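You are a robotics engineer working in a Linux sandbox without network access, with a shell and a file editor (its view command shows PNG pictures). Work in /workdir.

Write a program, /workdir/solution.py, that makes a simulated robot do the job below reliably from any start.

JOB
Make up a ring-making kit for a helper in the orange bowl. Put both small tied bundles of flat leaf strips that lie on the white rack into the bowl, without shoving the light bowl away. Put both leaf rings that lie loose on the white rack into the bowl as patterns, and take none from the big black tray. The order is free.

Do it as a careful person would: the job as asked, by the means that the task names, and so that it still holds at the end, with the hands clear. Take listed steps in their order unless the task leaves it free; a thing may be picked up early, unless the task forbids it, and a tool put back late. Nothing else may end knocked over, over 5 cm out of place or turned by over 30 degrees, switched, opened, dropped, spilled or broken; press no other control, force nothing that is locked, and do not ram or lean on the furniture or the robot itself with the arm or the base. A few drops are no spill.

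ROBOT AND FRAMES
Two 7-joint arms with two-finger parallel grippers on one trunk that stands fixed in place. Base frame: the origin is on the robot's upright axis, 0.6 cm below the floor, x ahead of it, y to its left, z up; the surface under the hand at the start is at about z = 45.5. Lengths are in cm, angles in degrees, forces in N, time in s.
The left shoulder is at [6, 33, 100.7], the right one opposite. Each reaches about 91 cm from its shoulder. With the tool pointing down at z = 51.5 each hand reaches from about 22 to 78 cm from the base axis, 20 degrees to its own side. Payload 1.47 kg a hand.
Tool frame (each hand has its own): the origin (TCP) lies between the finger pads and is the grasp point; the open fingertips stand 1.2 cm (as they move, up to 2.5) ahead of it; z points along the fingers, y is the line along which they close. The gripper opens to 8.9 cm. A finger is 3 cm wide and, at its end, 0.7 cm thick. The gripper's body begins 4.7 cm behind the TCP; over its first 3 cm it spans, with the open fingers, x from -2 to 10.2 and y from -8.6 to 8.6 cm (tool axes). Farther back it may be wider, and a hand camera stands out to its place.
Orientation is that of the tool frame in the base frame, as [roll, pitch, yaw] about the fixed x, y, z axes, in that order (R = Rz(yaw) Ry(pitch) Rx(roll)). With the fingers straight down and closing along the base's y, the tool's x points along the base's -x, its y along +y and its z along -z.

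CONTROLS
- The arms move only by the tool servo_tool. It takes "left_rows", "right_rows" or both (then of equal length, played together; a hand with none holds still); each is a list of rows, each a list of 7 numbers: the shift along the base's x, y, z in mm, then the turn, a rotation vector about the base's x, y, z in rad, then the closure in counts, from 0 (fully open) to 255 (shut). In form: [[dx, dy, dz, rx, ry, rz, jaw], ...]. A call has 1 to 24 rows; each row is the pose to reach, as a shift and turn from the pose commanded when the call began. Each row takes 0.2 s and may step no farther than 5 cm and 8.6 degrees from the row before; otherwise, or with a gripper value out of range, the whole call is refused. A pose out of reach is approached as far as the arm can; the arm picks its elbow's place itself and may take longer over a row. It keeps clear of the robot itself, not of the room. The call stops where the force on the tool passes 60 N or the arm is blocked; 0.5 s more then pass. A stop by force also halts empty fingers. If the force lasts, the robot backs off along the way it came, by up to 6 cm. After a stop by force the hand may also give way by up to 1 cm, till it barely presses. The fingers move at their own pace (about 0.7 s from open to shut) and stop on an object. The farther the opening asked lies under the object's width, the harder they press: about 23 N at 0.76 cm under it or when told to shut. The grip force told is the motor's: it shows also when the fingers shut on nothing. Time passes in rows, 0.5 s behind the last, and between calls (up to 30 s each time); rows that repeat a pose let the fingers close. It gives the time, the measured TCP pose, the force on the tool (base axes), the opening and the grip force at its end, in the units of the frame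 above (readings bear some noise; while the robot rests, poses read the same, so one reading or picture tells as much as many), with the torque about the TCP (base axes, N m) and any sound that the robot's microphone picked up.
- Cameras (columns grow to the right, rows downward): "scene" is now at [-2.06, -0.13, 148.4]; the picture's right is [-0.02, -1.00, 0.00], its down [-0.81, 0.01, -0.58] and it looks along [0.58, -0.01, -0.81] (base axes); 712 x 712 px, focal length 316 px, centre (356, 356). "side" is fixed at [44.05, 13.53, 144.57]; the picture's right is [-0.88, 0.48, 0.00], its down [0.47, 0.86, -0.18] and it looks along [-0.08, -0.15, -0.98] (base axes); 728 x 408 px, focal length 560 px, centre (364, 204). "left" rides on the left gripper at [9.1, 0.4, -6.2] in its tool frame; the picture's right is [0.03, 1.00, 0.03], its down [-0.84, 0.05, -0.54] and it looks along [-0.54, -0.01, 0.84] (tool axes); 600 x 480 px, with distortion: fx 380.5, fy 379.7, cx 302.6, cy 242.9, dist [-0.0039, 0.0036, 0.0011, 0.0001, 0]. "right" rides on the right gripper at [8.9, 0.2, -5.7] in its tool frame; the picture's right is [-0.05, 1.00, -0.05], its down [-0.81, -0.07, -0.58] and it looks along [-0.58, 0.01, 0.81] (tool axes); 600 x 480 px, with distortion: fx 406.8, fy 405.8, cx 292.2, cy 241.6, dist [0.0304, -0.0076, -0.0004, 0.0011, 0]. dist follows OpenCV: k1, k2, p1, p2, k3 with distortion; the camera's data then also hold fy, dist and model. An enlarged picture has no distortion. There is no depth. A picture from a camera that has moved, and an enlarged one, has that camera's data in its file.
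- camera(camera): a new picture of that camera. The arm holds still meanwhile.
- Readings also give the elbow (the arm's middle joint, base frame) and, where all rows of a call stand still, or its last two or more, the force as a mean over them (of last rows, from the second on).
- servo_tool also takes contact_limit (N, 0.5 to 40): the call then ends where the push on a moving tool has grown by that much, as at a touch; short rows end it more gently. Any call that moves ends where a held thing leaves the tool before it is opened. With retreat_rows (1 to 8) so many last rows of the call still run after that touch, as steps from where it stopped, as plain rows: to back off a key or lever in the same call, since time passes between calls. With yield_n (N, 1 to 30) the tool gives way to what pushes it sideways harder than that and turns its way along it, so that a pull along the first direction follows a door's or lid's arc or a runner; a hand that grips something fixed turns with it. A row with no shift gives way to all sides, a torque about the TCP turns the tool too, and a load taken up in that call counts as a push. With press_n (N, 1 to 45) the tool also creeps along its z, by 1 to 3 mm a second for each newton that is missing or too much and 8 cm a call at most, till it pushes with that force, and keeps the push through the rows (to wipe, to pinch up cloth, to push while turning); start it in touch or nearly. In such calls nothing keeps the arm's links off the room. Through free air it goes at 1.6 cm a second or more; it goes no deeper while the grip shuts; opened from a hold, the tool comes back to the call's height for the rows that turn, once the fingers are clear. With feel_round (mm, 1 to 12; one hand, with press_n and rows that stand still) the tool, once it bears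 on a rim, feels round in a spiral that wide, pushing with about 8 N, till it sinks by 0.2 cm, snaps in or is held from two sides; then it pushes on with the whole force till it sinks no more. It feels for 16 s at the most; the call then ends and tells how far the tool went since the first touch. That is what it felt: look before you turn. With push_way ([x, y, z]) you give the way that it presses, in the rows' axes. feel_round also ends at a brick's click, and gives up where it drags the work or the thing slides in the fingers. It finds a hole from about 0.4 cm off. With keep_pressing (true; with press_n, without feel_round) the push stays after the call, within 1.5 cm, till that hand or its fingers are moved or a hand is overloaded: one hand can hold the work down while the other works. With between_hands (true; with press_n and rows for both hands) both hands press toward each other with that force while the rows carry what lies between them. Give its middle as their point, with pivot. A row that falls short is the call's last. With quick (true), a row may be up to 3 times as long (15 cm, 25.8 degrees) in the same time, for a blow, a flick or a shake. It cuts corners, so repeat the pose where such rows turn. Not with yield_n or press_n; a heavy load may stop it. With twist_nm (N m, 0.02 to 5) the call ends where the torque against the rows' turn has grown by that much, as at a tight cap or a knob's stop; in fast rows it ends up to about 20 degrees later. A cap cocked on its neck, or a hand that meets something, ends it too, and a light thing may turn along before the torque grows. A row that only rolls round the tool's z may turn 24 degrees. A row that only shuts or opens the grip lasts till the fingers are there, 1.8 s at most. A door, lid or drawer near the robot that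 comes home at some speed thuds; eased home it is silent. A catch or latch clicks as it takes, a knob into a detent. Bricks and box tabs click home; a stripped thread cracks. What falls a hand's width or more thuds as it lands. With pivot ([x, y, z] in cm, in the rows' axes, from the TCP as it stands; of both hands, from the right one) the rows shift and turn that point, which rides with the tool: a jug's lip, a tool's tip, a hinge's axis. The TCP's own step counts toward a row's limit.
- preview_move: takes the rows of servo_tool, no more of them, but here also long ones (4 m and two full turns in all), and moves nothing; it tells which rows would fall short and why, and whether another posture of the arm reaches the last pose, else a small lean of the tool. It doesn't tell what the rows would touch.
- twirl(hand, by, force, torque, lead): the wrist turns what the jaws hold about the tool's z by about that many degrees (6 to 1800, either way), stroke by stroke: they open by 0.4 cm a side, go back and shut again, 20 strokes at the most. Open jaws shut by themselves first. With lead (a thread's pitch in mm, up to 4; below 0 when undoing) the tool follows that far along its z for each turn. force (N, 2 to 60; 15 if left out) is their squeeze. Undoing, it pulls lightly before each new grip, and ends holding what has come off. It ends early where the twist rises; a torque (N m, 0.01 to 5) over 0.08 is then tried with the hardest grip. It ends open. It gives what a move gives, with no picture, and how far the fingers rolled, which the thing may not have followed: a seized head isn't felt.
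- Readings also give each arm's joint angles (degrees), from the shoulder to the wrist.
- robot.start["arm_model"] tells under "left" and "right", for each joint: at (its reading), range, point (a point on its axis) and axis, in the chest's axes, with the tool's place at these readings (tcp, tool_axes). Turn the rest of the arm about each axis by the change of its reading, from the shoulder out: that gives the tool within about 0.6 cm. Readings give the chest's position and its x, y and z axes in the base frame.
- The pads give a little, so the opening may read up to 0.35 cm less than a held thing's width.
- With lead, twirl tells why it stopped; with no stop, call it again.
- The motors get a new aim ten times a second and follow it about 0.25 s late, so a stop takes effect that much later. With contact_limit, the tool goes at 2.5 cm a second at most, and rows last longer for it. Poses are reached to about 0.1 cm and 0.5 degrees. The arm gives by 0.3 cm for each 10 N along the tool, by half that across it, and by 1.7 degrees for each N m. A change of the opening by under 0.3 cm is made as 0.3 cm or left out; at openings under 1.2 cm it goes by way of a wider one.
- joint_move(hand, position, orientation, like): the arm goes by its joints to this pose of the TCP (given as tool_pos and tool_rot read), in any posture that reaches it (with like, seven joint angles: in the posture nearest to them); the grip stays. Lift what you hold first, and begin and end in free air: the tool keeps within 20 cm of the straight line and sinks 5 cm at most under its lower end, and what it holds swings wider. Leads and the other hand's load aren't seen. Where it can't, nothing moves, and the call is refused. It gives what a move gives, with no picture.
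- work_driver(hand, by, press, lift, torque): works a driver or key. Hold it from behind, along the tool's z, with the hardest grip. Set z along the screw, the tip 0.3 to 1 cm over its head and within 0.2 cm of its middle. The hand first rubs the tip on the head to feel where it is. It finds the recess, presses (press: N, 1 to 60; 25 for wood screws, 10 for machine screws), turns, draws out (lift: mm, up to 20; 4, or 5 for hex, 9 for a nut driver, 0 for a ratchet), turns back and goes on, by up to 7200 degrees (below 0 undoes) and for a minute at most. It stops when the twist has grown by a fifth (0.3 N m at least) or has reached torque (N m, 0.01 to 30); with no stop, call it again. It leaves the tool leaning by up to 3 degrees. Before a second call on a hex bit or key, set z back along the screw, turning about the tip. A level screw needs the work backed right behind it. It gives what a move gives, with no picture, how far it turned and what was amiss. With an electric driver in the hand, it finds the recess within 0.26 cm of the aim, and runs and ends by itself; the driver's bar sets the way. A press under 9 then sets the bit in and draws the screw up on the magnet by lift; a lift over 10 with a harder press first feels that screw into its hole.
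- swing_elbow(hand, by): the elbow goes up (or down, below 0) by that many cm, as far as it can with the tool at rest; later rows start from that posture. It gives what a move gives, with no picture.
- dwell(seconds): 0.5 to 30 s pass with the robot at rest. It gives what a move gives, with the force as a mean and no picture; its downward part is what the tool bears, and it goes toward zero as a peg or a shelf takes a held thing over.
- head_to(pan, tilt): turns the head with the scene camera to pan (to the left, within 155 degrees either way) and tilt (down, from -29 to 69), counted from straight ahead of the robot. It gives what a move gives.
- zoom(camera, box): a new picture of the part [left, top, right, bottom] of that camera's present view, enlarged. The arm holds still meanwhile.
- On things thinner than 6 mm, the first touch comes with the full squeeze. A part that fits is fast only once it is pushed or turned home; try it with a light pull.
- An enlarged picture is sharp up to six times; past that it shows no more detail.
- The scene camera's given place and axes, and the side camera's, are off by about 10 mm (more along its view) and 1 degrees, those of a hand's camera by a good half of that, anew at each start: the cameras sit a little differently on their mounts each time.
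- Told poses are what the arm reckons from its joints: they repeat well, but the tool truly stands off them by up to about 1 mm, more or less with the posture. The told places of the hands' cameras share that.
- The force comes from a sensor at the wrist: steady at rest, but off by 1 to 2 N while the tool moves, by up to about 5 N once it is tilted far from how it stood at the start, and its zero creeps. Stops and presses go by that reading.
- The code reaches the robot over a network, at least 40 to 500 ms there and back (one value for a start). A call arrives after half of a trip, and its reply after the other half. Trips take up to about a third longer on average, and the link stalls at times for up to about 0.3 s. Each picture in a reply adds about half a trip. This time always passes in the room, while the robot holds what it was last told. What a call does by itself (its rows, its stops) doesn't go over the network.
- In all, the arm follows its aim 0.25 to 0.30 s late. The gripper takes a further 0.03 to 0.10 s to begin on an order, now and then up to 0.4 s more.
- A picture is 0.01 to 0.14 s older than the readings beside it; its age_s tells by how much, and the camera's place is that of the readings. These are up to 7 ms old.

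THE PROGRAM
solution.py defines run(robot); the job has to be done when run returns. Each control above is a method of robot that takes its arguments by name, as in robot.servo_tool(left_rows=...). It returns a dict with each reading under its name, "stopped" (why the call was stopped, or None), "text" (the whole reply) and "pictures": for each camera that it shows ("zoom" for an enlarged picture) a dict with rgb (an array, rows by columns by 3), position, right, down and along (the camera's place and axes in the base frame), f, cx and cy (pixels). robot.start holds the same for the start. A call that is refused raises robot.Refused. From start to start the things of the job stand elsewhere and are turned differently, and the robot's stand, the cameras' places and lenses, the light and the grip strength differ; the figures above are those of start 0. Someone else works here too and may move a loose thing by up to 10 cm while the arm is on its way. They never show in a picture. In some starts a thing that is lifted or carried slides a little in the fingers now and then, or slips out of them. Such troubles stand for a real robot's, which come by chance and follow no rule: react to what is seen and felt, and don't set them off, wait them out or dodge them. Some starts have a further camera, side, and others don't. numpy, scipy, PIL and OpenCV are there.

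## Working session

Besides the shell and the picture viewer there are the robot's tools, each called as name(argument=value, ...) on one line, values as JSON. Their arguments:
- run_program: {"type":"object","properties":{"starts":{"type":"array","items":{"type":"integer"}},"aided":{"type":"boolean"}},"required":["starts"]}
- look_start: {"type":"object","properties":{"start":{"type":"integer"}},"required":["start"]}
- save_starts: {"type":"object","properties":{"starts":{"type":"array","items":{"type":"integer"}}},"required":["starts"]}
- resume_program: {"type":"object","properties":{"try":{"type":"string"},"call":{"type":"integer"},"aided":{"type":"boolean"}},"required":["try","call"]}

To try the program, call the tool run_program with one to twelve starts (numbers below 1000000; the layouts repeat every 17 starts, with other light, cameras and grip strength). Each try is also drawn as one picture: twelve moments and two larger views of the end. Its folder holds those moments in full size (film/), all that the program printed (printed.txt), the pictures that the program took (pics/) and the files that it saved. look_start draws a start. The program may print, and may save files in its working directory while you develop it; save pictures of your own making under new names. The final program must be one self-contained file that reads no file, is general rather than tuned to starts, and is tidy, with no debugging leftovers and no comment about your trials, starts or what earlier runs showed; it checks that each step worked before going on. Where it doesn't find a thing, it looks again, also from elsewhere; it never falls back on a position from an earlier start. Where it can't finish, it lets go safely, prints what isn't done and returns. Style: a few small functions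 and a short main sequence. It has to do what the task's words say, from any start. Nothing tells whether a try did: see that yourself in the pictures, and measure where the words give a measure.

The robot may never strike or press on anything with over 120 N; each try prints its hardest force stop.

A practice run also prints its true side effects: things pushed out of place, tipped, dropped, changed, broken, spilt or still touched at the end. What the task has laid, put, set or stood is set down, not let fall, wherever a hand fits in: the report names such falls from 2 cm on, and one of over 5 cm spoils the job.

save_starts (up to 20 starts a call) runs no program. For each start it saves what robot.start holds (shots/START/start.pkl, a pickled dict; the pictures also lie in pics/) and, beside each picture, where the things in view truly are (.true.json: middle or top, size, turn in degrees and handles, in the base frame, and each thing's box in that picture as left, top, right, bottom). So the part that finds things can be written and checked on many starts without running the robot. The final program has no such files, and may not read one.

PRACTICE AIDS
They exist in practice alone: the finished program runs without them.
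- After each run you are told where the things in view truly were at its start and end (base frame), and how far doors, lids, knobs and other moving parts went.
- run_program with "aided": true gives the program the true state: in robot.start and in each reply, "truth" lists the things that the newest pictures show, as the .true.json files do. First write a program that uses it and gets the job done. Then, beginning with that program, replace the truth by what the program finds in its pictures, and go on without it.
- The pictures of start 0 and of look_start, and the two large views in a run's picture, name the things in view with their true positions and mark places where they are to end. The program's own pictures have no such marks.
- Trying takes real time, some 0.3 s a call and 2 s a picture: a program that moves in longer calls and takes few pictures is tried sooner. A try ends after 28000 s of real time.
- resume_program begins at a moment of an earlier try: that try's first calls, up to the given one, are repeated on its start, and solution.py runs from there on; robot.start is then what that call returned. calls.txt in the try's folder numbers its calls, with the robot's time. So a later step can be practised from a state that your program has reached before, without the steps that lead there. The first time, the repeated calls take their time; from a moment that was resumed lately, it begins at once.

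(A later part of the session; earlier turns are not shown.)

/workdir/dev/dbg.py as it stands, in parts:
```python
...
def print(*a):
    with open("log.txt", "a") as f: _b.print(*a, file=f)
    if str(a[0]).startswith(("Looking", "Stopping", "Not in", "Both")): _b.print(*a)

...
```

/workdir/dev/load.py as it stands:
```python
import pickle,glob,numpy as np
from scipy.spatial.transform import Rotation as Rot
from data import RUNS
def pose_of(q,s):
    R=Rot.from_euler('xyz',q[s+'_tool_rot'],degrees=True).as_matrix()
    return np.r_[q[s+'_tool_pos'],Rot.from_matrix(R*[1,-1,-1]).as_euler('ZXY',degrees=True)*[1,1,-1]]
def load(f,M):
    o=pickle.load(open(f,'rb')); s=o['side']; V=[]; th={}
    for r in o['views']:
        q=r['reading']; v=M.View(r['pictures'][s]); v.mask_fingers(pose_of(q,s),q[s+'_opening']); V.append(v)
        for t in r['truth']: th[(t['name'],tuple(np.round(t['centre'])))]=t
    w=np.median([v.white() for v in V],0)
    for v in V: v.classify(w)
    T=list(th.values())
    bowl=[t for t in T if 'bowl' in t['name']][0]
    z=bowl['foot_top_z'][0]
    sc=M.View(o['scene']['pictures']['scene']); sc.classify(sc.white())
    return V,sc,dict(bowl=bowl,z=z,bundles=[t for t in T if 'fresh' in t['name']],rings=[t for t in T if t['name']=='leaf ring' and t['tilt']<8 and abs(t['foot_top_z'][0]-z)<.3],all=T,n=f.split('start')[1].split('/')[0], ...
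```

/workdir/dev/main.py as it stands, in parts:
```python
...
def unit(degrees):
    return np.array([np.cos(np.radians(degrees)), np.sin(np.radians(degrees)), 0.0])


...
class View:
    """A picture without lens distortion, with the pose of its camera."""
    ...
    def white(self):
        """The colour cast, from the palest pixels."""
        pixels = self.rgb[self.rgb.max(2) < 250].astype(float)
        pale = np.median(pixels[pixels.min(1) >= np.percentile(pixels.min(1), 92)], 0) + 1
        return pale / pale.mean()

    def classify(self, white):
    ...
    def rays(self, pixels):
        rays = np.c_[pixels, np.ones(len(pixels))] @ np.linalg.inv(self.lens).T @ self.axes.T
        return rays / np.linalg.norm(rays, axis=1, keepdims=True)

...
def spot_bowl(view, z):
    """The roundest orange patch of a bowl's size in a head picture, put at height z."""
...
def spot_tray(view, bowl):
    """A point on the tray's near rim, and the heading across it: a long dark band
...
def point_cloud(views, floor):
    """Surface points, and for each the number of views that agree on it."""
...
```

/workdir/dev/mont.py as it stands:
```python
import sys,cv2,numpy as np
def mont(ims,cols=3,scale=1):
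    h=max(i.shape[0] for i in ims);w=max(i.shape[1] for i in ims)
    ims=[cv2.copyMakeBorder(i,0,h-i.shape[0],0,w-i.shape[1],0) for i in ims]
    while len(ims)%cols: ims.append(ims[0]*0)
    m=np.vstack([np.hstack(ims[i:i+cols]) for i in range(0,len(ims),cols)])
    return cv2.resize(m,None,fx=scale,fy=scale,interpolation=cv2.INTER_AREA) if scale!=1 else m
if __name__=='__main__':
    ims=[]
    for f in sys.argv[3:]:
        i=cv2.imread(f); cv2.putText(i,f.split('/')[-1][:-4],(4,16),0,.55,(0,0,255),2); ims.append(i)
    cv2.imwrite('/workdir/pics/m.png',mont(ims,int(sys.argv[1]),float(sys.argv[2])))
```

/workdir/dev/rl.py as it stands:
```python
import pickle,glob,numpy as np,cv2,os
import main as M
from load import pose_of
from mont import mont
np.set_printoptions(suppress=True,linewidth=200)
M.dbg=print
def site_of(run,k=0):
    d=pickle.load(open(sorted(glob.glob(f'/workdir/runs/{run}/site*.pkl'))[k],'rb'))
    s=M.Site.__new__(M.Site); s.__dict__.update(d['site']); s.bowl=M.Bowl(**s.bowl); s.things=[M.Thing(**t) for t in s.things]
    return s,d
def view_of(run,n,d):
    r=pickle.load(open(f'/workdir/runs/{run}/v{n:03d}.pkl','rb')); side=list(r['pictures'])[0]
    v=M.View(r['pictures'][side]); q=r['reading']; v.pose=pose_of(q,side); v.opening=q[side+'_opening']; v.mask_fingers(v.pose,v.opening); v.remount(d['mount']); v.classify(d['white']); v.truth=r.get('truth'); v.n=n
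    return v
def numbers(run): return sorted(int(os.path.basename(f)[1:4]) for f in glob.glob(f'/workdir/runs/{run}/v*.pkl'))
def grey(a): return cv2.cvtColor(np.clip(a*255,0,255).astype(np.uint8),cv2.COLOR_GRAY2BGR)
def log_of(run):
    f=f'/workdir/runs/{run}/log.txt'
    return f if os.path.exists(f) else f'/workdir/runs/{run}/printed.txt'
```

run_program(starts=[19,26,32,18,34,35], aided=true)

```text
start 19: the program ran to its end; ended at 371 s after 256 calls; force stops 0; side effects: none; picture: runs/022_start19/film.png
truly, at the start (base frame, cm): fresh strip bundle middle [37.8, -11.3, 44.9], turned 6.0 degrees; orange bowl middle [38.8, 11.8, 46.7], turned -100.0 degrees; fresh strip bundle middle [50.6, -2.5, 44.9], turned 1.0 degrees; leaf ring middle [54.0, -10.8, 45.2], turned -73.0 degrees; leaf ring middle [68.3, -8.7, 45.3], turned -89.0 degrees; leaf strip middle [64.5, 16.7, 55.2], turned -119.0 degrees; leaf strip middle [60.9, 18.9, 52.5], turned -87.0 degrees; leaf strip middle [67.6, 24.1, 55.4], turned -83.0 degrees; leaf strip middle [67.8, 16.7, 55.5], turned -68.0 degrees; leaf strip middle [64.1, 29.7, 54.9], turned -85.0 degrees; leaf strip middle [67.4, 25.6, 55.2], turned -66.0 degrees; leaf strip middle [67.7, 27.4, 55.7], turned -110.0 degrees; leaf strip middle [61.5, 28.0, 52.6], turned -80.0 degrees; leaf strip middle [71.0, 18.6, 55.4], turned -101.0 degrees; leaf strip middle [69.9, 15.5, 54.8], turned -168.0 degrees; leaf strip middle [69.3, 28.3, 55.1], turned -26.0 degrees
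truly, at the end (base frame, cm): fresh strip bundle middle [37.8, -11.3, 44.9], turned 6.0 degrees; orange bowl middle [42.7, 8.8, 46.7], turned -99.0 degrees; fresh strip bundle middle [40.0, 7.2, 49.4], turned 155.0 degrees; leaf ring middle [39.7, 8.6, 45.9], turned -54.0 degrees; leaf ring middle [42.4, 11.8, 45.9], turned -21.0 degrees; leaf ring middle [69.8, -28.8, 52.0], turned 85.0 degrees; leaf ring middle [71.0, -23.7, 49.3], turned 55.0 degrees; leaf ring middle [68.4, -26.6, 48.9], turned -119.0 degrees; leaf ring middle [67.6, -21.0, 47.6], turned 27.0 degrees; leaf ring middle [77.2, -21.7, 50.0], turned 143.0 degrees; leaf ring middle [74.7, -25.5, 49.2], turned -143.0 degrees; leaf ring middle [73.6, -20.7, 47.9], turned -47.0 degrees; leaf ring middle [68.6, -31.2, 49.3], turned 80.0 degrees; leaf ring middle [57.3, -26.5, 49.1], turned -155.0 degrees; leaf ring middle [64.3, -27.6, 47.5], turned -155.0 degrees; leaf ring middle [56.2, -20.5, 48.5], turned 91.0 degrees
Looking again: stopped in row 2 (right hand): the force on the tool changed by as much as was asked; the commanded pose now lies on the row's line, as far along as the tool got
Looking again: the right hand has no clear way to what is left
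Looking again: the left hand has no clear way to what is left
Looking again: the right hand has no clear way to what is left
Looking again: the left hand has no clear way to what is left
Stopping: the right hand has no clear way to what is left
Not in the bowl: bundle.

start 26: the program ran to its end; ended at 292 s after 174 calls; force stops 0; side effects: fresh strip bundle was let fall 5 cm into its place; picture: runs/022_start26/film.png
truly, at the start (base frame, cm): fresh strip bundle middle [42.0, -6.5, 45.0], turned 7.0 degrees; orange bowl middle [38.0, 16.3, 46.8], turned -77.0 degrees; fresh strip bundle middle [36.4, 3.1, 45.0], turned 175.0 degrees; leaf ring middle [55.7, -4.2, 45.4], turned -81.0 degrees; leaf ring middle [67.7, -4.9, 45.4], turned -89.0 degrees; leaf strip middle [64.0, 20.3, 55.2], turned -119.0 degrees; leaf strip middle [67.2, 20.2, 55.5], turned -68.0 degrees; leaf strip middle [67.1, 27.6, 55.4], turned -83.0 degrees; leaf strip middle [66.9, 29.1, 55.2], turned -66.0 degrees; leaf strip middle [70.5, 22.2, 55.4], turned -102.0 degrees; leaf strip middle [67.2, 30.9, 55.7], turned -110.0 degrees; leaf strip middle [69.3, 19.1, 54.8], turned -168.0 degrees; leaf strip middle [73.4, 23.4, 56.7], turned -118.0 degrees; leaf strip middle [72.6, 28.2, 56.8], turned -119.0 degrees; leaf strip middle [71.5, 18.4, 55.6], turned -128.0 degrees; leaf strip middle [70.9, 19.8, 55.0], turned -73.0 degrees
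truly, at the end (base frame, cm): fresh strip bundle middle [36.5, 19.0, 49.7], turned -178.0 degrees; orange bowl middle [38.0, 16.2, 46.8], turned -78.0 degrees; fresh strip bundle middle [35.8, 12.4, 49.6], turned 24.0 degrees; leaf ring middle [35.0, 16.1, 46.0], turned -88.0 degrees; leaf ring middle [37.3, 19.2, 46.0], turned -43.0 degrees; leaf strip middle [64.0, 20.3, 55.2], turned -119.0 degrees; leaf strip middle [60.4, 22.5, 52.5], turned -87.0 degrees; leaf strip middle [67.2, 20.2, 55.5], turned -68.0 degrees; leaf strip middle [69.3, 19.1, 54.8], turned -168.0 degrees; leaf strip middle [71.5, 18.4, 55.6], turned -128.0 degrees; leaf strip middle [72.4, 15.5, 55.9], turned -138.0 degrees; leaf strip middle [70.9, 19.8, 55.0], turned -73.0 degrees; leaf strip middle [67.1, 27.6, 55.4], turned -83.0 degrees; leaf strip middle [70.5, 22.2, 55.4], turned -102.0 degrees; leaf strip middle [57.4, 7.7, 44.4], turned 9.0 degrees; leaf strip middle [55.4, 5.8, 44.1], turned 12.0 degrees
Looking again: the bundle has shifted in the fingers
Both rings and both bundles are in the bowl.

start 32: the simulator could not run this start; take another

start 18: the program ran to its end; ended at 175 s after 121 calls; force stops 0; side effects: none; picture: runs/022_start18/film.png
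truly, at the start (base frame, cm): fresh strip bundle middle [34.7, -7.4, 45.5], turned -10.0 degrees; orange bowl middle [34.5, 14.7, 47.3], turned -70.0 degrees; fresh strip bundle middle [40.8, 0.2, 45.5], turned 7.0 degrees; leaf ring middle [50.4, -7.3, 46.1], turned -87.0 degrees; leaf ring middle [64.6, -7.3, 46.1], turned -89.0 degrees; leaf ring middle [44.5, -22.3, 51.7], turned 174.0 degrees; leaf ring middle [39.3, -27.8, 53.1], turned 6.0 degrees; leaf strip middle [64.2, 20.1, 56.0], turned -68.0 degrees; leaf strip middle [70.7, 23.3, 57.1], turned -118.0 degrees; leaf strip middle [60.9, 20.0, 55.7], turned -119.0 degrees; leaf strip middle [67.5, 21.9, 55.8], turned -101.0 degrees; leaf ring middle [48.3, -25.0, 49.9], turned 43.0 degrees; leaf strip middle [68.7, 18.2, 56.0], turned -127.0 degrees; leaf strip middle [69.9, 28.4, 57.3], turned -119.0 degrees; leaf strip middle [64.1, 26.9, 55.8], turned -83.0 degrees; leaf ring middle [39.3, -22.8, 50.7], turned 66.0 degrees
truly, at the end (base frame, cm): fresh strip bundle middle [33.5, 17.3, 50.5], turned 0.0 degrees; orange bowl middle [34.4, 14.6, 47.3], turned -70.0 degrees; fresh strip bundle middle [32.9, 12.3, 50.0], turned -10.0 degrees; leaf ring middle [36.2, 16.3, 46.8], turned -106.0 degrees; leaf ring middle [32.4, 13.3, 46.7], turned 13.0 degrees; leaf strip middle [60.9, 20.0, 55.7], turned -119.0 degrees; leaf strip middle [57.5, 22.2, 53.0], turned -87.0 degrees; leaf strip middle [64.2, 20.1, 56.0], turned -68.0 degrees; leaf strip middle [66.5, 18.9, 55.2], turned -168.0 degrees; leaf strip middle [69.5, 15.3, 56.3], turned -138.0 degrees; leaf strip middle [68.7, 18.2, 56.0], turned -127.0 degrees; leaf strip middle [64.1, 26.9, 55.8], turned -83.0 degrees; leaf strip middle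 [67.5, 21.9, 55.8], turned -101.0 degrees; leaf strip middle [53.0, 5.4, 44.5], turned 3.0 degrees; big strip bundle middle [59.2, 23.8, 48.7], turned -85.0 degrees; leaf strip middle [58.1, 30.9, 53.0], turned -80.0 degrees
Both rings and both bundles are in the bowl.

start 34: the program ran to its end; ended at 690 s after 359 calls; force stops 0; side effects: none; picture: runs/022_start34/film.png
truly, at the start (base frame, cm): fresh strip bundle middle [37.6, -5.1, 46.9], turned 9.0 degrees; orange bowl middle [38.2, 19.8, 48.8], turned -86.0 degrees; fresh strip bundle middle [36.8, 4.2, 46.9], turned -178.0 degrees; leaf ring middle [52.4, -2.6, 47.2], turned -81.0 degrees; leaf ring middle [68.7, -2.6, 47.4], turned -90.0 degrees; leaf ring middle [48.5, -17.2, 53.0], turned 173.0 degrees; leaf ring middle [69.9, -23.2, 54.3], turned 84.0 degrees; leaf ring middle [57.1, -20.6, 51.3], turned -156.0 degrees; leaf ring middle [56.1, -14.5, 50.6], turned 90.0 degrees; leaf ring middle [57.4, -29.3, 53.8], turned -6.0 degrees; leaf ring middle [52.2, -19.9, 51.2], turned 42.0 degrees; leaf ring middle [56.2, -25.2, 51.5], turned 121.0 degrees; leaf ring middle [43.3, -22.6, 54.4], turned 5.0 degrees; leaf ring middle [61.5, -25.8, 51.6], turned -123.0 degrees; leaf ring middle [68.6, -21.0, 51.0], turned -120.0 degrees; leaf ring middle [71.3, -18.1, 51.5], turned 54.0 degrees
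truly, at the end (base frame, cm): fresh strip bundle middle [37.2, -3.5, 46.9], turned 7.0 degrees; orange bowl middle [38.2, 19.8, 48.8], turned -86.0 degrees; fresh strip bundle middle [39.7, 17.1, 51.5], turned -118.0 degrees; leaf ring middle [35.1, 19.2, 48.2], turned 22.0 degrees; leaf ring middle [38.8, 16.7, 48.0], turned -141.0 degrees; leaf ring middle [44.8, -14.3, 49.9], turned -118.0 degrees; leaf ring middle [38.5, -15.0, 49.9], turned 115.0 degrees; leaf ring middle [43.3, -17.7, 52.0], turned 66.0 degrees; leaf ring middle [48.5, -17.2, 53.0], turned 173.0 degrees; leaf ring middle [34.8, -15.0, 49.4], turned 56.0 degrees; leaf ring middle [49.6, -15.0, 49.7], turned -136.0 degrees; leaf ring middle [36.3, -19.7, 51.4], turned -151.0 degrees; leaf ring middle [43.3, -22.6, 54.4], turned 5.0 degrees; leaf ring middle [29.7, -16.6, 49.9], turned -176.0 degrees; leaf ring middle [41.5, -17.5, 47.6], turned 1.0 degrees; leaf ring middle [46.5, -20.0, 50.9], turned 22.0 degrees
Looking again: the bundle or the bowl is no longer where it was
Looking again: the bowl is not under the hand
Looking again: the bowl is not under the hand
Looking again: the bowl is not under the hand
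Looking again: the bowl is not under the hand
Stopping: the bowl is not under the hand
Not in the bowl: bundle.

start 35: the simulator could not run this start; take another
```

```bash
cd /workdir; ls runs | grep 022; ls runs/022_start32 runs/022_start35 2>&1 | tail -5; grep -v "open 8.8[0-9]" runs/022_start19/log.txt | grep -v "bowl now None\|preview every" | cut -c1-200 | sed -n '8,140p'
```

```text
022_start18
022_start19
022_start26
022_start34
ls: cannot access 'runs/022_start32': No such file or directory
ls: cannot access 'runs/022_start35': No such file or directory
   ring [ 54.15 -10.9   44.82] [7. 0. 0.] 0.86 [3.99 3.99 3.34]
   bundle [ 37.79 -11.36  44.46] [7. 0. 0.] 0.9 [16.65  3.62  2.63]
   bundle [50.66 -2.51 44.46] [1. 0. 0.] 0.86 [16.65  3.62  2.63]
plan [67.9 -9.1 47.  38.5 -3.  18. ] cost 1.23 strain 0.52 twist 17.0
grip clearance [1.48 2.09 2.62 2.6 ] opening 5.42 shift 0.0
  #27 t50 r [ 64.3 -11.1  59.3  38.5  -3.   18. ] err 0.36 [ 27  63  -3  95  39   6 -51] F [0.2, 0.2, 0.0] open 5.4 0.1 
close look #28 ring [68.44 -8.71 44.83] [-4.  0.  0.] score 0.73 err [ 0.14 -0.01 -0.47] yaw -89.0 tilt 3
  #29 t54 r [ 66.  -10.1  53.1  38.5  -3.   18. ] err 0.01 [ 28  76  -4  81  40   7 -51] F [-0.2, -0.2, 0.2] open 5.4 0.0 
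close look #30 ring [68.38 -8.79 44.83] [-9.  0.  0.] score 0.85 err [ 0.08 -0.09 -0.47] yaw -89.0 tilt 3
  #31 t56 r [66.9 -9.6 50.1 38.5 -3.  18. ] err 0.09 [ 28  83  -5  72  39   9 -49] F [0.0, 0.0, 0.2] open 5.4 0.0 
close look #32 ring [68.33 -8.81 44.83] [10.  0.  0.] score 0.87 err [ 0.03 -0.11 -0.47] yaw -89.0 tilt 3
  #33 t58 r [67.7 -9.2 47.  38.5 -3.  18. ] err 0.06 [ 28  91  -7  62  37  11 -46] F [-0.2, -0.1, 0.4] open 5.4 0.0 
  #34 t59 r [67.7 -9.2 47.  38.5 -3.2 18.2] err 0.07 [ 28  91  -7  62  37  11 -46] F [0.2, -0.2, -0.1] open 3.67 0.9 stopped in row 2 (right hand): the held thing left the tool; the commanded pose is 
  #35 t60 r [67.7 -9.2 47.  38.5 -3.2 18.3] err 0.01 [ 28  91  -7  62  37  11 -46] F [0.0, -0.1, -0.2] open 3.64 0.5 
  #36 t63 r [ 65.1 -10.6  55.9  38.5  -3.2  18.2] err 0.04 [ 26  69  -2  88  39   5 -52] F [-0.1, -0.2, 0.0] open 3.64 0.6 
lifted #37 tcp [ 65.09 -10.65  55.89] | ring [65.9, -10.1, 54.3] yaw -85.0 tilt 4 z [52.5, 56.1]
plan [35.8 10.4 49.  68.5  0.   4.2] cost 0.64 strain 0.0 twist 13.0
release [-2.98 -1.19 -3.53] [40.  0.  0.] toward 154.0 clear [1.79]
  #39 t67 r [35.8 10.4 56.8 68.5  0.   4.2] err 0.07 [ 67  58  -8 107  33  13 -38] F [0.1, -0.1, -0.2] open 3.64 0.4 
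bowl now [38.85 11.72 49.53]
over bowl #40 tcp [35.77 10.46 56.78] | bowl [38.8, 11.8, 46.7] yaw -100.0 tilt 0 z [43.5, 49.9] | ring [35.9, 10.9, 55.0] yaw -54.0 tilt 17 z [52.6, 57.4]
  #41 t68 r [35.8 10.3 56.8 68.5  0.   4.2] err 0.03 [ 66  58  -7 107  33  12 -39] F [-0.1, -0.3, 0.1] open 3.64 1.1 
  #42 t71 r [35.8 10.3 49.  68.5  0.   4.2] err 3.12 [ 64  66  -5 102  33  10 -39] F [0.3, 0.0, 0.5] open 3.64 1.1 stopped in row 2 (right hand): the force on the tool changed by as much as was asked;
  #43 t72 r [35.6  9.9 58.1 68.7  0.2  4.4] err 0.04 [ 65  55  -7 110  32  12 -38] F [0.1, 0.0, -0.3] open 3.64 0.7 
  #44 t76 r [ 65.9 -10.2  53.2  38.5  -3.2  18.2] err 0.10 [ 26  75  -3  82  35   6 -48] F [-0.2, -0.6, 0.4] open 3.64 1.0 
  #45 t80 r [67.7 -9.2 47.  38.5 -3.2 18.2] err 0.07 [ 26  90  -5  63  33  10 -43] F [-0.3, -0.1, 0.2] open 3.64 0.9 
lowered #46 tcp [67.64 -9.27 46.99] | ring [68.4, -8.8, 45.3] yaw -85.0 tilt 4 z [43.5, 47.2]
  #47 t81 r [67.6 -9.3 47.  38.2 -3.  18.3] err 0.02 [ 26  90  -5  63  33  10 -43] F [-0.2, -0.2, 0.4] open 4.72 0.0 
  #48 t82 r [66.5 -9.9 50.8 38.2 -3.  18.3] err 0.12 [ 26  81  -3  76  37   7 -49] F [-0.4, -0.2, 0.0] open 4.72 0.1 
  #49 t84 r [ 64.  -11.2  59.   38.1  -3.   18.3] err 0.07 [ 25  62  -1  96  38   4 -52] F [-0.2, -0.1, -0.1] open 4.72 0.0 
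Looking again: stopped in row 2 (right hand): the force on the tool changed by as much as was asked; the commanded pose now lies on the row's line, as far along as the tool got
  #53 t88 r [ 61.6 -12.5  67.1  38.2  -3.   18.3] err 0.04 [ 26  46  -3 110  38   6 -51] F [0.0, 0.0, -0.1] open 4.72 0.1 
bowl now [42.69  8.87 49.53]
   (weak ring [72.5  3.2 45.4] [63. 90.  0.] 0.46 )
SITE right floor 43.15 bowl [42.69  8.87 49.53] 9.91 rim [ 41.1 -19.8  50.2] 276.5 mount [-0.68  0.11  0.27 -0.11 -0.18 -0.08]
   ring [68.59 -8.79 44.82] [-9.  0.  0.] 0.85 [4.   4.   3.35]
   ring [ 54.13 -10.87  44.83] [-11.   0.   0.] 0.83 [4.02 4.02 3.37]
   bundle [ 37.82 -11.36  44.46] [7. 0. 0.] 0.91 [16.65  3.62  2.63]
   bundle [50.8  -2.48 44.46] [1. 0. 0.] 0.79 [16.65  3.62  2.63]
plan [68.  -9.1 47.  36.  -3.  18. ] cost 1.25 strain 0.55 twist 15.0
grip clearance [1.47 2.1  2.67 2.65] opening 5.4 shift 0.0
  #77 t122 r [ 64.3 -10.9  59.3  36.   -3.   18. ] err 0.12 [ 29  63  -5  94  42   6 -50] F [-0.2, 0.0, 0.0] open 5.4 0.1 
close look #78 ring [68.53 -8.84 44.82] [-3.  0.  0.] score 0.75 err [ 0.13 -0.04 -0.48] yaw -85.0 tilt 4
  #79 t125 r [ 66.1 -10.1  53.1  36.   -3.   18. ] err 0.05 [ 29  76  -5  81  40   7 -48] F [-0.2, -0.1, 0.2] open 5.4 0.0 
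close look #80 ring [68.47 -8.88 44.82] [-5.  0.  0.] score 0.85 err [ 0.07 -0.08 -0.48] yaw -85.0 tilt 4
  #81 t127 r [66.9 -9.7 50.1 36.  -3.  18. ] err 0.06 [ 30  83  -7  72  42   9 -47] F [-0.1, 0.1, 0.0] open 5.4 0.0 
close look #82 ring [68.43 -8.98 44.82] [-16.   0.   0.] score 0.87 err [ 0.03 -0.18 -0.48] yaw -85.0 tilt 4
  #83 t129 r [67.8 -9.3 47.  36.  -3.  18. ] err 0.12 [ 29  91  -8  61  39  12 -44] F [-0.2, -0.3, -0.3] open 5.4 0.1 
  #84 t131 r [67.8 -9.4 46.9 36.4 -2.8 17.9] err 0.05 [ 29  91  -8  61  39  12 -44] F [-0.3, -0.2, 0.2] open 3.53 1.4 
  #85 t133 r [ 65.3 -10.7  55.8  36.5  -2.8  17.9] err 0.09 [ 28  70  -4  88  41   6 -51] F [-0.3, -0.2, -0.4] open 3.53 1.4 
lifted #86 tcp [ 65.23 -10.79  55.82] | ring [65.9, -10.3, 54.2] yaw -84.0 tilt 4 z [52.4, 56.0]
plan [42.1 11.3 48.3 96.5 -2.8 17.9] cost 0.43 strain 0.06 twist 46.0
release [-0.6   3.14 -3.54] [44.  0.  0.] toward 149.0 clear [1.67]
  #88 t137 r [42.1 11.3 56.1 96.5 -2.8 17.9] err 0.10 [ 38  63  13 103  24   2 -78] F [-0.2, -0.6, -0.3] open 3.53 1.4 
bowl now [42.75  8.91 49.53]
over bowl #89 tcp [42.11 11.41 56.09] | bowl [42.7, 8.8, 46.7] yaw -99.0 tilt 0 z [43.5, 49.9] | ring [42.1, 12.2, 54.5] yaw -24.0 tilt 4 z [52.6, 56.3]
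  #90 t138 r [42.2 11.4 56.1 96.5 -2.8 17.9] err 0.07 [ 37  64  14 103  24   1 -78] F [-0.2, 0.0, -0.1] open 3.53 0.4 
  #91 t142 r [42.2 11.4 48.3 96.5 -2.8 17.9] err 0.04 [ 39  77  13  91  25   0 -82] F [0.0, -0.4, -0.1] open 3.53 0.3 
lowered #92 tcp [42.2  11.37 48.35] | bowl [42.7, 8.8, 46.7] yaw -99.0 tilt 0 z [43.5, 49.9] | ring [42.1, 12.2, 46.7] yaw -23.0 tilt 4 z [44.9, 48.6]
  #93 t143 r [42.2 11.4 48.4 96.6 -2.6 17.7] err 0.03 [ 39  77  13  91  25   0 -81] F [0.1, -0.5, -0.2] open 4.72 0.0 
  #94 t144 r [42.1 10.1 52.1 96.6 -2.6 17.6] err 0.09 [ 36  70  14  99  25   0 -82] F [-0.1, -0.3, -0.4] open 4.72 0.1 
  #95 t146 r [42.1  7.4 60.3 96.6 -2.6 17.7] err 0.04 [ 32  54  16 114  25   1 -81] F [0.2, 0.2, -0.4] open 4.72 0.0 
bowl now [42.72  8.87 49.53]
in bowl #99 ring [42.44 11.99 45.99] [46.  0.  0.] score 0.92 err [0.04 0.19 0.09] yaw -21.0 tilt 0
plan [ 54.6 -10.1  47.3  34.2  -9.  -18. ] cost 2.18 strain 0.23 twist 9.0
grip clearance [1.08 1.74 2.42 2.7 ] opening 5.73 shift 0.0
  #101 t158 r [ 56.8  -6.2  59.5  34.2  -9.  -18. ] err 0.09 [ 48  73 -25  70  18  60  -9] F [-0.3, -0.2, -0.1] open 5.69 0.1 
close look #102 ring [ 53.96 -10.99  44.83] [-6.  0.  0.] score 0.96 err [-0.04 -0.19 -0.37] yaw -73.0 tilt 0
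  #103 t161 r [ 55.5  -8.3  53.4  34.2  -9.  -18. ] err 0.05 [ 46  79 -23  70  18  53  -9] F [0.1, -0.2, -0.1] open 5.69 0.1 
close look #104 ring [ 53.88 -11.04  44.83] [-3.  0.  0.] score 0.94 err [-0.12 -0.24 -0.37] yaw -73.0 tilt 0
  #105 t163 r [ 54.9  -9.3  50.4  34.2  -9.  -18. ] err 0.07 [ 45  82 -22  69  19  51  -9] F [0.2, -0.2, 0.0] open 5.69 0.0 
close look #106 ring [ 53.77 -11.17  44.83] [-5.  0.  0.] score 0.94 err [-0.23 -0.37 -0.37] yaw -73.0 tilt 0
  #107 t165 r [ 54.2 -10.4  47.3  34.2  -9.  -18. ] err 0.09 [ 44  86 -21  66  19  49  -9] F [0.0, -0.5, -0.1] open 5.69 0.0 
  #108 t168 r [ 54.2 -10.3  47.3  34.2  -8.8 -18.4] err 0.09 [ 44  86 -21  66  19  49  -9] F [0.1, -0.1, -0.1] open 3.85 0.0 stopped in row 2 (right hand): the held thing left the tool; the commanded 
  #109 t168 r [ 54.2 -10.2  47.4  34.3  -8.8 -18.4] err 0.10 [ 44  86 -21  66  19  49  -9] F [0.3, 0.3, 1.1] open 3.49 1.5 
  #110 t171 r [ 55.9  -7.5  56.3  34.3  -8.7 -18.3] err 0.03 [ 46  75 -22  70  16  56  -8] F [0.0, 0.0, -0.1] open 3.49 1.2 
lifted #111 tcp [55.92 -7.44 56.31] | ring [55.5, -8.1, 54.3] yaw -80.0 tilt 7 z [52.3, 56.2]
plan [39.6  8.2 49.6 64.3  0.  -4.3] cost 0.67 strain 0.0 twist 14.0
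release [-3.08 -0.93 -3.52] [25.  0.  0.] toward 149.0 clear [2.24]
  #113 t175 r [39.6  8.2 57.3 64.3  0.  -4.3] err 0.05 [ 61  59 -10 100  17  27 -24] F [-0.3, 0.2, 0.4] open 3.49 1.1 
bowl now [42.65  8.76 49.53]
over bowl #114 tcp [39.64  8.2  57.38] | bowl [42.7, 8.8, 46.7] yaw -99.0 tilt 0 z [43.5, 49.9] | ring [39.5, 8.0, 55.2] yaw -49.0 tilt 14 z [52.9, 57.5] | ring [42.4, 11.8, 45.9] yaw -21.0 tilt 0 z [
  #115 t176 r [39.6  8.1 57.3 64.3  0.  -4.3] err 0.12 [ 61  59 -10 100  17  27 -24] F [0.0, 0.0, -0.3] open 3.49 1.3 
  #116 t179 r [39.6  8.1 49.6 64.3  0.  -4.3] err 0.11 [ 59  72  -8  90  17  23 -24] F [0.0, 0.0, -0.3] open 3.49 1.3 
lowered #117 tcp [39.48  8.09 49.64] | bowl [42.7, 8.8, 46.7] yaw -99.0 tilt 0 z [43.5, 49.9] | ring [39.4, 7.9, 47.5] yaw -49.0 tilt 14 z [45.2, 49.8] | ring [42.4, 11.8, 45.9] yaw -21.0 tilt 0 z [44
  #118 t181 r [39.5  8.1 49.6 64.2  0.  -4.4] err 0.02 [ 59  72  -8  90  17  23 -24] F [0.0, -0.1, -0.3] open 4.68 0.0 
  #119 t182 r [39.6  8.4 53.6 64.2  0.  -4.4] err 0.07 [ 61  66  -9  95  18  25 -25] F [-0.7, -0.1, -0.5] open 4.68 0.0 
  #120 t184 r [39.9  8.8 61.6 64.2  0.  -4.4] err 0.06 [ 62  53 -11 102  16  31 -23] F [-0.1, -0.3, -0.4] open 4.68 0.1 
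bowl now [42.78  8.82 49.53]
in bowl #124 ring [39.88  8.51 46.  ] [12.  0.  0.] score 0.86 err [0.28 0.11 0.1 ] yaw -54.0 tilt 0
in bowl #124 ring [42.43 11.83 45.99] [35.  0.  0.] score 0.89 err [0.03 0.03 0.09] yaw -21.0 tilt 0
plan [ 51.7  -3.   47.    1.5  12.  -18. ] cost 5.67 strain 0.28 twist -32.0
grip clearance [0.7  1.39 2.09 2.19] opening 5.33 shift 0.0
  #126 t196 r [ 55.7  -5.5  59.1   1.5  12.  -18. ] err 0.07 [30 66 -9 79 33 53 -2] F [-0.1, 0.0, -0.3] open 5.36 0.1 
bowl now [42.36  9.12 49.53]
close look #127 bundle [50.65 -2.42 44.46] [1. 0. 0.] score 0.89 err [ 0.05  0.08 -0.44] yaw 1.0 tilt 0
  #128 t200 r [ 53.6  -4.2  53.1   1.5  12.  -18. ] err 0.12 [31 74 -7 75 34 48 -2] F [0.0, -0.1, -0.3] open 5.36 0.0 
close look #129 bundle [50.64 -2.42 44.46] [1. 0. 0.] score 0.90 err [ 0.04  0.08 -0.44] yaw 1.0 tilt 0
  #130 t202 r [ 52.5  -3.6  50.1   1.5  12.  -18. ] err 0.03 [31 78 -6 73 35 46 -3] F [-0.1, -0.3, -0.3] open 5.36 0.0 
close look #131 bundle [50.64 -2.45 44.46] [1. 0. 0.] score 0.87 err [ 0.04  0.05 -0.44] yaw 1.0 tilt 0
  #132 t204 r [ 51.5  -3.   47.1   1.5  12.  -18. ] err 0.01 [32 83 -5 70 35 44 -2] F [-0.2, 0.0, -0.6] open 5.36 0.0 
  #133 t205 r [ 51.5  -3.   47.1   1.2  11.7 -18. ] err 0.04 [32 83 -5 70 35 44 -2] F [0.6, -0.3, 0.6] open 3.67 28.0 
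  #134 t207 r [ 54.5  -4.8  56.    1.2  11.7 -18. ] err 0.10 [31 70 -8 78 34 50 -2] F [-0.1, -0.3, -0.7] open 3.56 27.9 
   hold 0.71 [-0.2  0.1 -0.5] [-0.  0.  2.]
lifted #135 tcp [54.49 -4.85 55.94] | ndle [53.6, -4.4, 53.6] yaw 2.0 tilt 3 z [52.2, 55.1]
plan [ 39.7   7.9  52.3 157.8  11.2  -3.6] cost 2.99 strain 0.0 twist 107.0
release [-2.74 -1.8  -0.23] [154.   0.  14.] toward 149.0 clear [1.56]
  #137 t214 r [ 43.7   4.5  69.9 115.6  11.3  -7.5] err 0.05 [ 44  44   2  98  -5  51 -67] F [-0.1, -0.1, -0.4] open 3.56 28.1 
  #138 t217 r [ 39.7   7.9  58.3 157.8  11.2  -3.6] err 0.11 [ 47  59   6  94 -19  38 -91] F [-0.3, 0.0, -0.4] open 3.56 28.1 
bowl now [42.71  8.81 49.53]
over bowl #139 tcp [39.57  7.95 58.32] | bowl [42.7, 8.8, 46.7] yaw -99.0 tilt 0 z [43.5, 49.9] | ndle [39.7, 7.4, 55.8] yaw 156.0 tilt 15 z [52.3, 59.3] | ring [39.6, 8.4, 45.9] yaw -54.0 tilt 0 z [4
   hold 0.82 [-0.1 -0.1  0.1] [-2.  0.  2.]
  #140 t218 r [ 40.    7.6  58.3 157.8  11.2  -3.6] err 0.05 [ 47  59   5  95 -20  37 -92] F [-0.2, 0.2, -0.1] open 3.56 27.6 
  #141 t221 r [ 40.    7.6  52.3 157.8  11.2  -3.6] err 0.03 [ 47  69   5  88 -20  34 -91] F [-0.3, 0.1, -0.5] open 3.56 27.5 
lowered #142 tcp [40.03  7.57 52.32] | bowl [42.7, 8.8, 46.7] yaw -99.0 tilt 0 z [43.5, 49.9] | ndle [40.1, 7.1, 49.8] yaw 156.0 tilt 14 z [46.4, 53.3] | ring [39.6, 8.4, 45.9] yaw -54.0 tilt 0 z [44.
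  #143 t222 r [ 40.    7.6  52.3 157.7  11.1  -3.9] err 0.02 [ 47  69   5  88 -20  35 -91] F [-0.2, 0.1, -0.1] open 4.32 0.2 
  #144 t224 r [ 40.1   8.4  56.2 157.7  11.4  -3.4] err 0.07 [ 48  64   5  90 -18  38 -92] F [-0.2, -0.2, -0.4] open 4.32 0.1 
  #145 t225 r [ 40.2  10.1  64.3 157.7  11.4  -3.4] err 0.11 [ 47  53   7  93 -17  45 -93] F [-0.5, 0.2, 0.0] open 4.32 0.1 
bowl now [42.69  8.82 49.53]
in bowl #149 bundle [39.87  7.21 49.15] [155.   0.  13.] score 0.94 err [-0.13  0.01 -0.25] yaw 155.0 tilt 16
Looking again: the right hand has no clear way to what is left
  swing
bowl now [43.04  8.57 49.53]
   (weak ring [42.8 11.7 45.8] [13.  0.  0.] 0.55 )
   (weak ring [24.  33.7 45.1] [-3. 90.  0.] 0.54 )
SITE left floor 43.15 bowl [43.04  8.57 49.53] 9.91 rim [ 41.1 -19.8  50.2] 276.5 mount [-0.12 -0.56  0.78  0.05  0.15 -1.11]
   ring [40.14  8.26 46.  ] [12.  0.  0.] 0.86 [4.02 4.02 3.37]
   ring [42.69 11.59 45.99] [35.  0.  0.] 0.89 [4.   4.   3.35]
   bundle [40.23  6.97 49.15] [155.   0.  13.] 0.94 [16.65  3.62  2.63]
   bundle [ 38.33 -11.51  44.46] [8. 0. 0.] 0.91 [16.65  3.62  2.63]
Looking again: the left hand has no clear way to what is left
  swing
bowl now [42.69  8.92 49.53]
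```

```bash
cd /workdir/dev; cat > trayplot.py <<'EOF'
from rl import *; import sys
M.dbg=lambda *a:0
ims=[]
for run in sys.argv[1:]:
    s,d=site_of(run); ns=numbers(run)
    sc=M.View(pickle.load(open(f'/workdir/runs/{run}/v{ns[0]:03d}.pkl','rb'))['pictures']['scene']); sc.classify(sc.white())
    b=M.spot_bowl(sc,49); rim,h=M.spot_tray(sc,b); V=[view_of(run,n,d) for n in ns[1:12]]
    p,v=M.point_cloud(V,s.floor); print(run,'rough',rim.round(1),h,'fit',s.rim.round(1),s.heading,'floor',s.floor.round(2),d['mount'].round(2))
    im=np.full((700,700,3),255,np.uint8); px=lambda q:np.c_[350-(q[:,1]-s.centre[1])*9,350-(q[:,0]-s.centre[0])*9].astype(int)
    q=p[v>=3]; q=q[np.argsort(q[:,2])]; c=cv2.applyColorMap(np.clip((q[:,2]-s.floor)*18,0,255).astype(np.uint8)[:,None],cv2.COLORMAP_JET)[:,0]; u=np.clip(px(q),0,699); im[u[:,1],u[:,0]]=c
    for r,hh,col in ((rim,h,(255,0,255)),(s.rim,s.heading,(0,0,0))):
        a,bb=px(np.array([r-40*M.unit(hh+90),r+40*M.unit(hh+90)])); cv2.line(im,tuple(map(int,a)),tuple(map(int,bb)),col,1)
    ims+= [im, cv2.resize(V[3].rgb[...,::-1],(700,700))]
cv2.imwrite('/workdir/pics/m.png',mont(ims,2,.9))
EOF
python3 trayplot.py 022_start19 016_start19
```

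```text
022_start19 rough [ 40.5 -14.9  49. ] 272 fit [ 41.1 -19.8  50.2] 276.5 floor 43.15 [-0.68  0.11  0.27 -0.11 -0.18 -0.08]
016_start19 rough [ 40.5 -14.9  49. ] 272 fit [ 40.5 -16.   51.2] 270.0 floor 43.36 [-0.8   0.19  0.27  0.04 -0.07 -0.25]
```

View /workdir/pics/m.png

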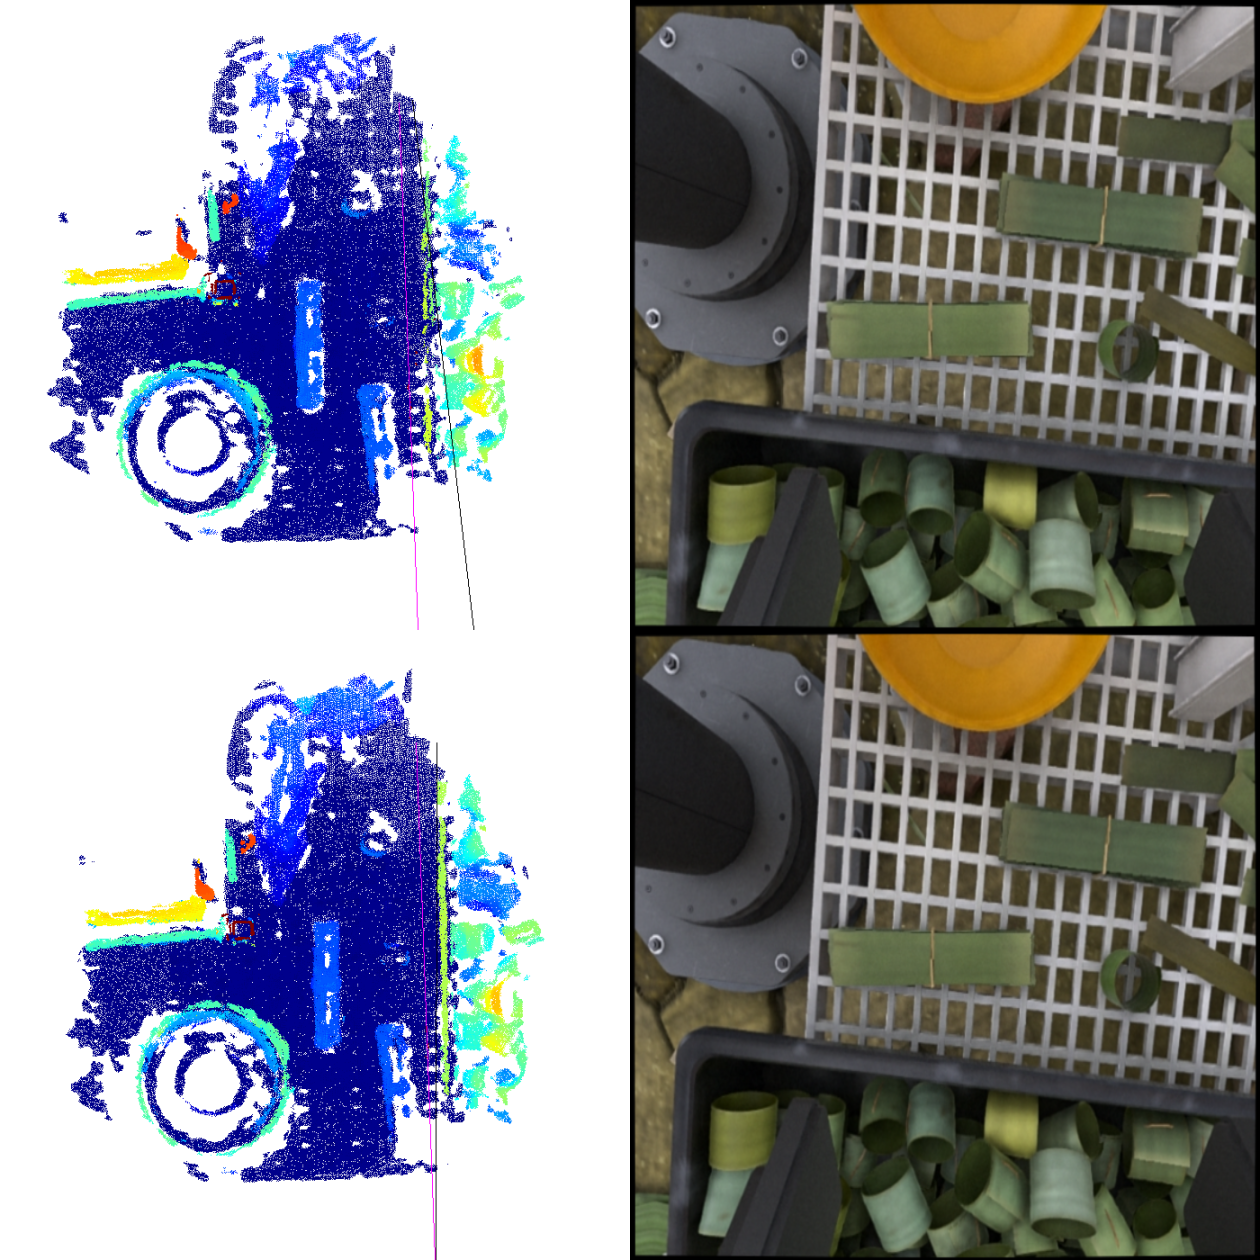

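```bash
cd /workdir/dev; sed -n 1,17p ../runs/022_start19/log.txt | cut -c1-130; sed -n 5,15p ../runs/016_start19/log.txt | cut -c1-130; cat > resid.py <<'EOF'
from rl import *; import sys,itertools
from scipy.optimize import least_squares
def pairs_of(views):
    sift = cv2.SIFT_create(2500, contrastThreshold=0.015)
    found = [(i, *sift.detectAndCompute(cv2.cvtColor(v.rgb, cv2.COLOR_RGB2GRAY), v.valid)) for i,v in enumerate(views)]
    pairs = []
    for (a, ka, la), (b, kb, lb) in itertools.combinations(found, 2):
        if 4 < np.linalg.norm(views[a].eye - views[b].eye) < 28:
            m = [ka[m.queryIdx].pt + kb[m.trainIdx].pt for m, o in cv2.BFMatcher().knnMatch(la, lb, k=2) if m.distance < 0.75 * o.distance]
            pairs.append((a, b, np.reshape(m, (-1, 4))))
    return pairs
def res(V,a,b,px):
    n=np.cross(V[a].rays(px[:,:2]),V[b].eye-V[a].eye); return 400*np.sum(n*V[b].rays(px[:,2:]),1)/np.linalg.norm(n,axis=1)
if __name__=='__main__':
  for run in sys.argv[1:]:
    s,d=site_of(run); ns=numbers(run); V=[view_of(run,n,d) for n in ns[1:12]]; P=pairs_of(V)
    def per(): return np.array([np.median(r[r<5]) for i in range(11) for r in [abs(np.concatenate([res(V,*p) for p in P if i in p[:2]]))]]).round(2)
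    print(run,d['mount'].round(2),per())
    print('   age',[list(pickle.load(open(f'/workdir/runs/{run}/v{n:03d}.pkl','rb'))['pictures'].values())[0].get('age_s') for n in ns[1:12]])
EOF
python3 resid.py 022_start19 016_start19 022_start26 016_start26 022_start18 022_start34 016_start33
```

```text
  swing
  #1 t2 l [  42.   45.   85. -100.    0.    0.] err 0.09 [ -23   -6    5  145    1   41 -119] F [-0.2, 0.0, 0.4] open 8.89 0.1 
  swing
  #2 t4 r [ 42. -45.  85. 100.   0.   0.] err 0.06 [ -17   -6   -1  145    0   41 -118] F [-0.1, 0.4, 0.2] open 8.89 0.0 
  #4 t8 r [ 46.2  16.9  71.7 135.9   0.   26.1] err 0.12 [  26   58   24   80    8   48 -101] F [0.2, -0.4, 0.2] open 8.89 0.0 
  #6 t12 r [ 43.7  15.6  72.3 186.5  -2.7  20.8] err 0.13 [  30   62   28   68  -10   68 -136] F [0.5, -0.1, 0.0] open 8.89 0.0 
  #8 t15 r [ 43.    0.8  71.9 143.9  -5.3  24.4] err 0.15 [   6   38   30  118   11   33 -124] F [0.3, -0.4, 0.1] open 8.89 0.1 
  #10 t17 r [ 41.3 -13.4  71.5  95.6  -3.2  28.2] err 0.10 [ -27   30   49  146   49    7 -129] F [0.0, 0.2, 0.4] open 8.89 0.1 
  #12 t19 r [ 50.6 -20.4  71.2 130.   -9.2  33.3] err 0.08 [ -26   41   31  117   16   44 -145] F [0.0, -0.3, 0.1] open 8.89 0.0 
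  #14 t22 r [ 57.8  -8.1  71.8 164.3  -2.8  24.9] err 0.13 [   1   58   27   77   -6   68 -141] F [0.0, -0.1, -0.4] open 8.89 0.1 
  #16 t24 r [ 56.3   5.1  71.7 141.9  -3.4  26.8] err 0.09 [  12   61   26   74    3   57 -118] F [0.0, -0.4, -0.3] open 8.89 0.1 
  #18 t27 r [ 58.4  11.   72.4 109.9   1.4  19.8] err 0.18 [ 24  60  17  72   6  46 -82] F [0.1, 0.0, 0.0] open 8.89 0.1 
  #20 t29 r [62.7 -1.1 72.4 89.5 -6.  19.9] err 0.16 [ 14  48  15  96  12  24 -78] F [0.2, -0.4, -0.3] open 8.89 0.0 
  #22 t31 r [ 64.4 -10.5  71.5  69.9  -5.7  29.4] err 0.05 [ -5  47  26 108  25   8 -86] F [0.0, -0.2, -0.1] open 8.89 0.1 
  #24 t32 r [ 63.4 -20.9  70.8  85.2  -5.5  39. ] err 0.28 [ -34   54   40  107   19   24 -113] F [0.2, 0.6, 0.1] open 8.89 0.1 
support [12966   842     0     0     0     0     0     0     0     0     0     0     0     0]
bowl now [38.83 11.79 49.53]
  #4 t8 r [ 46.2  16.9  71.7 135.9   0.   26.1] err 0.11 [  26   57   24   81    8   47 -101] F [0.2, -0.6, 0.0] open 8.89 0.0 
  #6 t12 r [ 43.7  15.6  72.3 186.5  -2.7  20.8] err 0.03 [  30   63   28   67  -10   69 -135] F [0.2, -0.3, 0.1] open 8.89 0.0 
  #8 t14 r [ 43.    0.8  71.9 143.9  -5.3  24.4] err 0.08 [   6   38   30  118   11   34 -124] F [0.2, -0.2, 0.0] open 8.89 0.1 
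  #10 t16 r [ 41.3 -13.4  71.5  95.6  -3.2  28.2] err 0.07 [ -26   29   48  146   49    8 -128] F [0.1, -0.4, 0.1] open 8.89 0.1 
  #12 t18 r [ 50.6 -20.4  71.2 130.   -9.2  33.3] err 0.12 [ -26   41   31  117   16   43 -145] F [0.0, 0.0, -0.4] open 8.89 0.0 
  #14 t20 r [ 57.8  -8.1  71.8 164.3  -2.8  24.9] err 0.23 [   1   58   26   77   -6   68 -141] F [0.1, -0.7, -0.2] open 8.89 0.1 
  #16 t22 r [ 56.3   5.1  71.7 141.9  -3.4  26.8] err 0.18 [  11   61   28   75    2   56 -117] F [0.1, 0.0, -0.4] open 8.89 0.1 
  #18 t24 r [ 58.4  11.   72.4 109.9   1.4  19.8] err 0.10 [ 24  60  17  71   6  47 -82] F [0.0, -0.5, -0.1] open 8.89 0.1 
  #20 t26 r [62.7 -1.1 72.4 89.5 -6.  19.9] err 0.22 [ 14  48  15  96  12  24 -78] F [-0.2, -0.1, -0.1] open 8.89 0.0 
  #22 t28 r [ 64.4 -10.5  71.5  69.9  -5.7  29.4] err 0.14 [ -4  47  25 108  26   9 -85] F [0.2, -0.1, 0.0] open 8.89 0.1 
  #24 t29 r [ 63.4 -20.9  70.8  85.2  -5.5  39. ] err 0.05 [ -34   55   40  107   19   24 -113] F [0.0, -0.3, 0.1] open 8.89 0.1 
022_start19 [-0.68  0.11  0.27 -0.11 -0.18 -0.08] [0.7  0.91 0.6  0.47 0.97 0.44 0.38 0.52 0.58 0.74 1.52]
   age [0.111, 0.084, 0.092, 0.105, 0.084, 0.089, 0.092, 0.107, 0.11, 0.095, 0.095]
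016_start19 [-0.8   0.19  0.27  0.04 -0.07 -0.25] [0.91 0.92 0.62 0.55 0.66 0.61 0.44 0.38 0.44 0.45 0.63]
   age [0.112, 0.094, 0.087, 0.101, 0.093, 0.105, 0.089, 0.091, 0.115, 0.109, 0.094]
022_start26 [ 0.24  0.17  1.33  0.2   0.05 -0.01] [1.02 0.64 0.5  0.42 0.36 0.31 0.37 0.5  0.49 0.37 0.35]
   age [0.096, 0.096, 0.097, 0.087, 0.08, 0.082, 0.104, 0.093, 0.091, 0.097, 0.093]
016_start26 [ 0.26 -0.02  1.31  0.08  0.13 -0.12] [0.78 0.76 0.66 0.45 0.73 0.68 0.61 0.44 0.35 0.4  0.41]
   age [0.098, 0.083, 0.098, 0.107, 0.093, 0.105, 0.089, 0.108, 0.084, 0.079, 0.086]
022_start18 [-0.3   0.37 -0.19  0.2   0.64 -0.03] [0.57 1.28 0.55 0.53 0.97 0.56 0.46 0.51 0.52 0.54 0.66]
   age [0.132, 0.126, 0.131, 0.136, 0.13, 0.134, 0.135, 0.123, 0.134, 0.115, 0.119]
022_start34 [ 0.38 -0.08  1.4  -0.66 -0.13 -0.42] [0.63 0.44 0.44 0.36 0.52 0.45 0.5  0.67 0.39 0.38 0.39]
   age [0.043, 0.033, 0.036, 0.053, 0.039, 0.049, 0.046, 0.026, 0.036, 0.039, 0.026]
016_start33 [-0.15  0.4   0.59  0.29  0.64 -0.14] [0.48 0.45 0.42 0.38 0.51 0.39 0.47 0.48 0.42 0.39 0.38]
   age [0.078, 0.071, 0.086, 0.065, 0.08, 0.082, 0.068, 0.076, 0.084, 0.064, 0.088]
```

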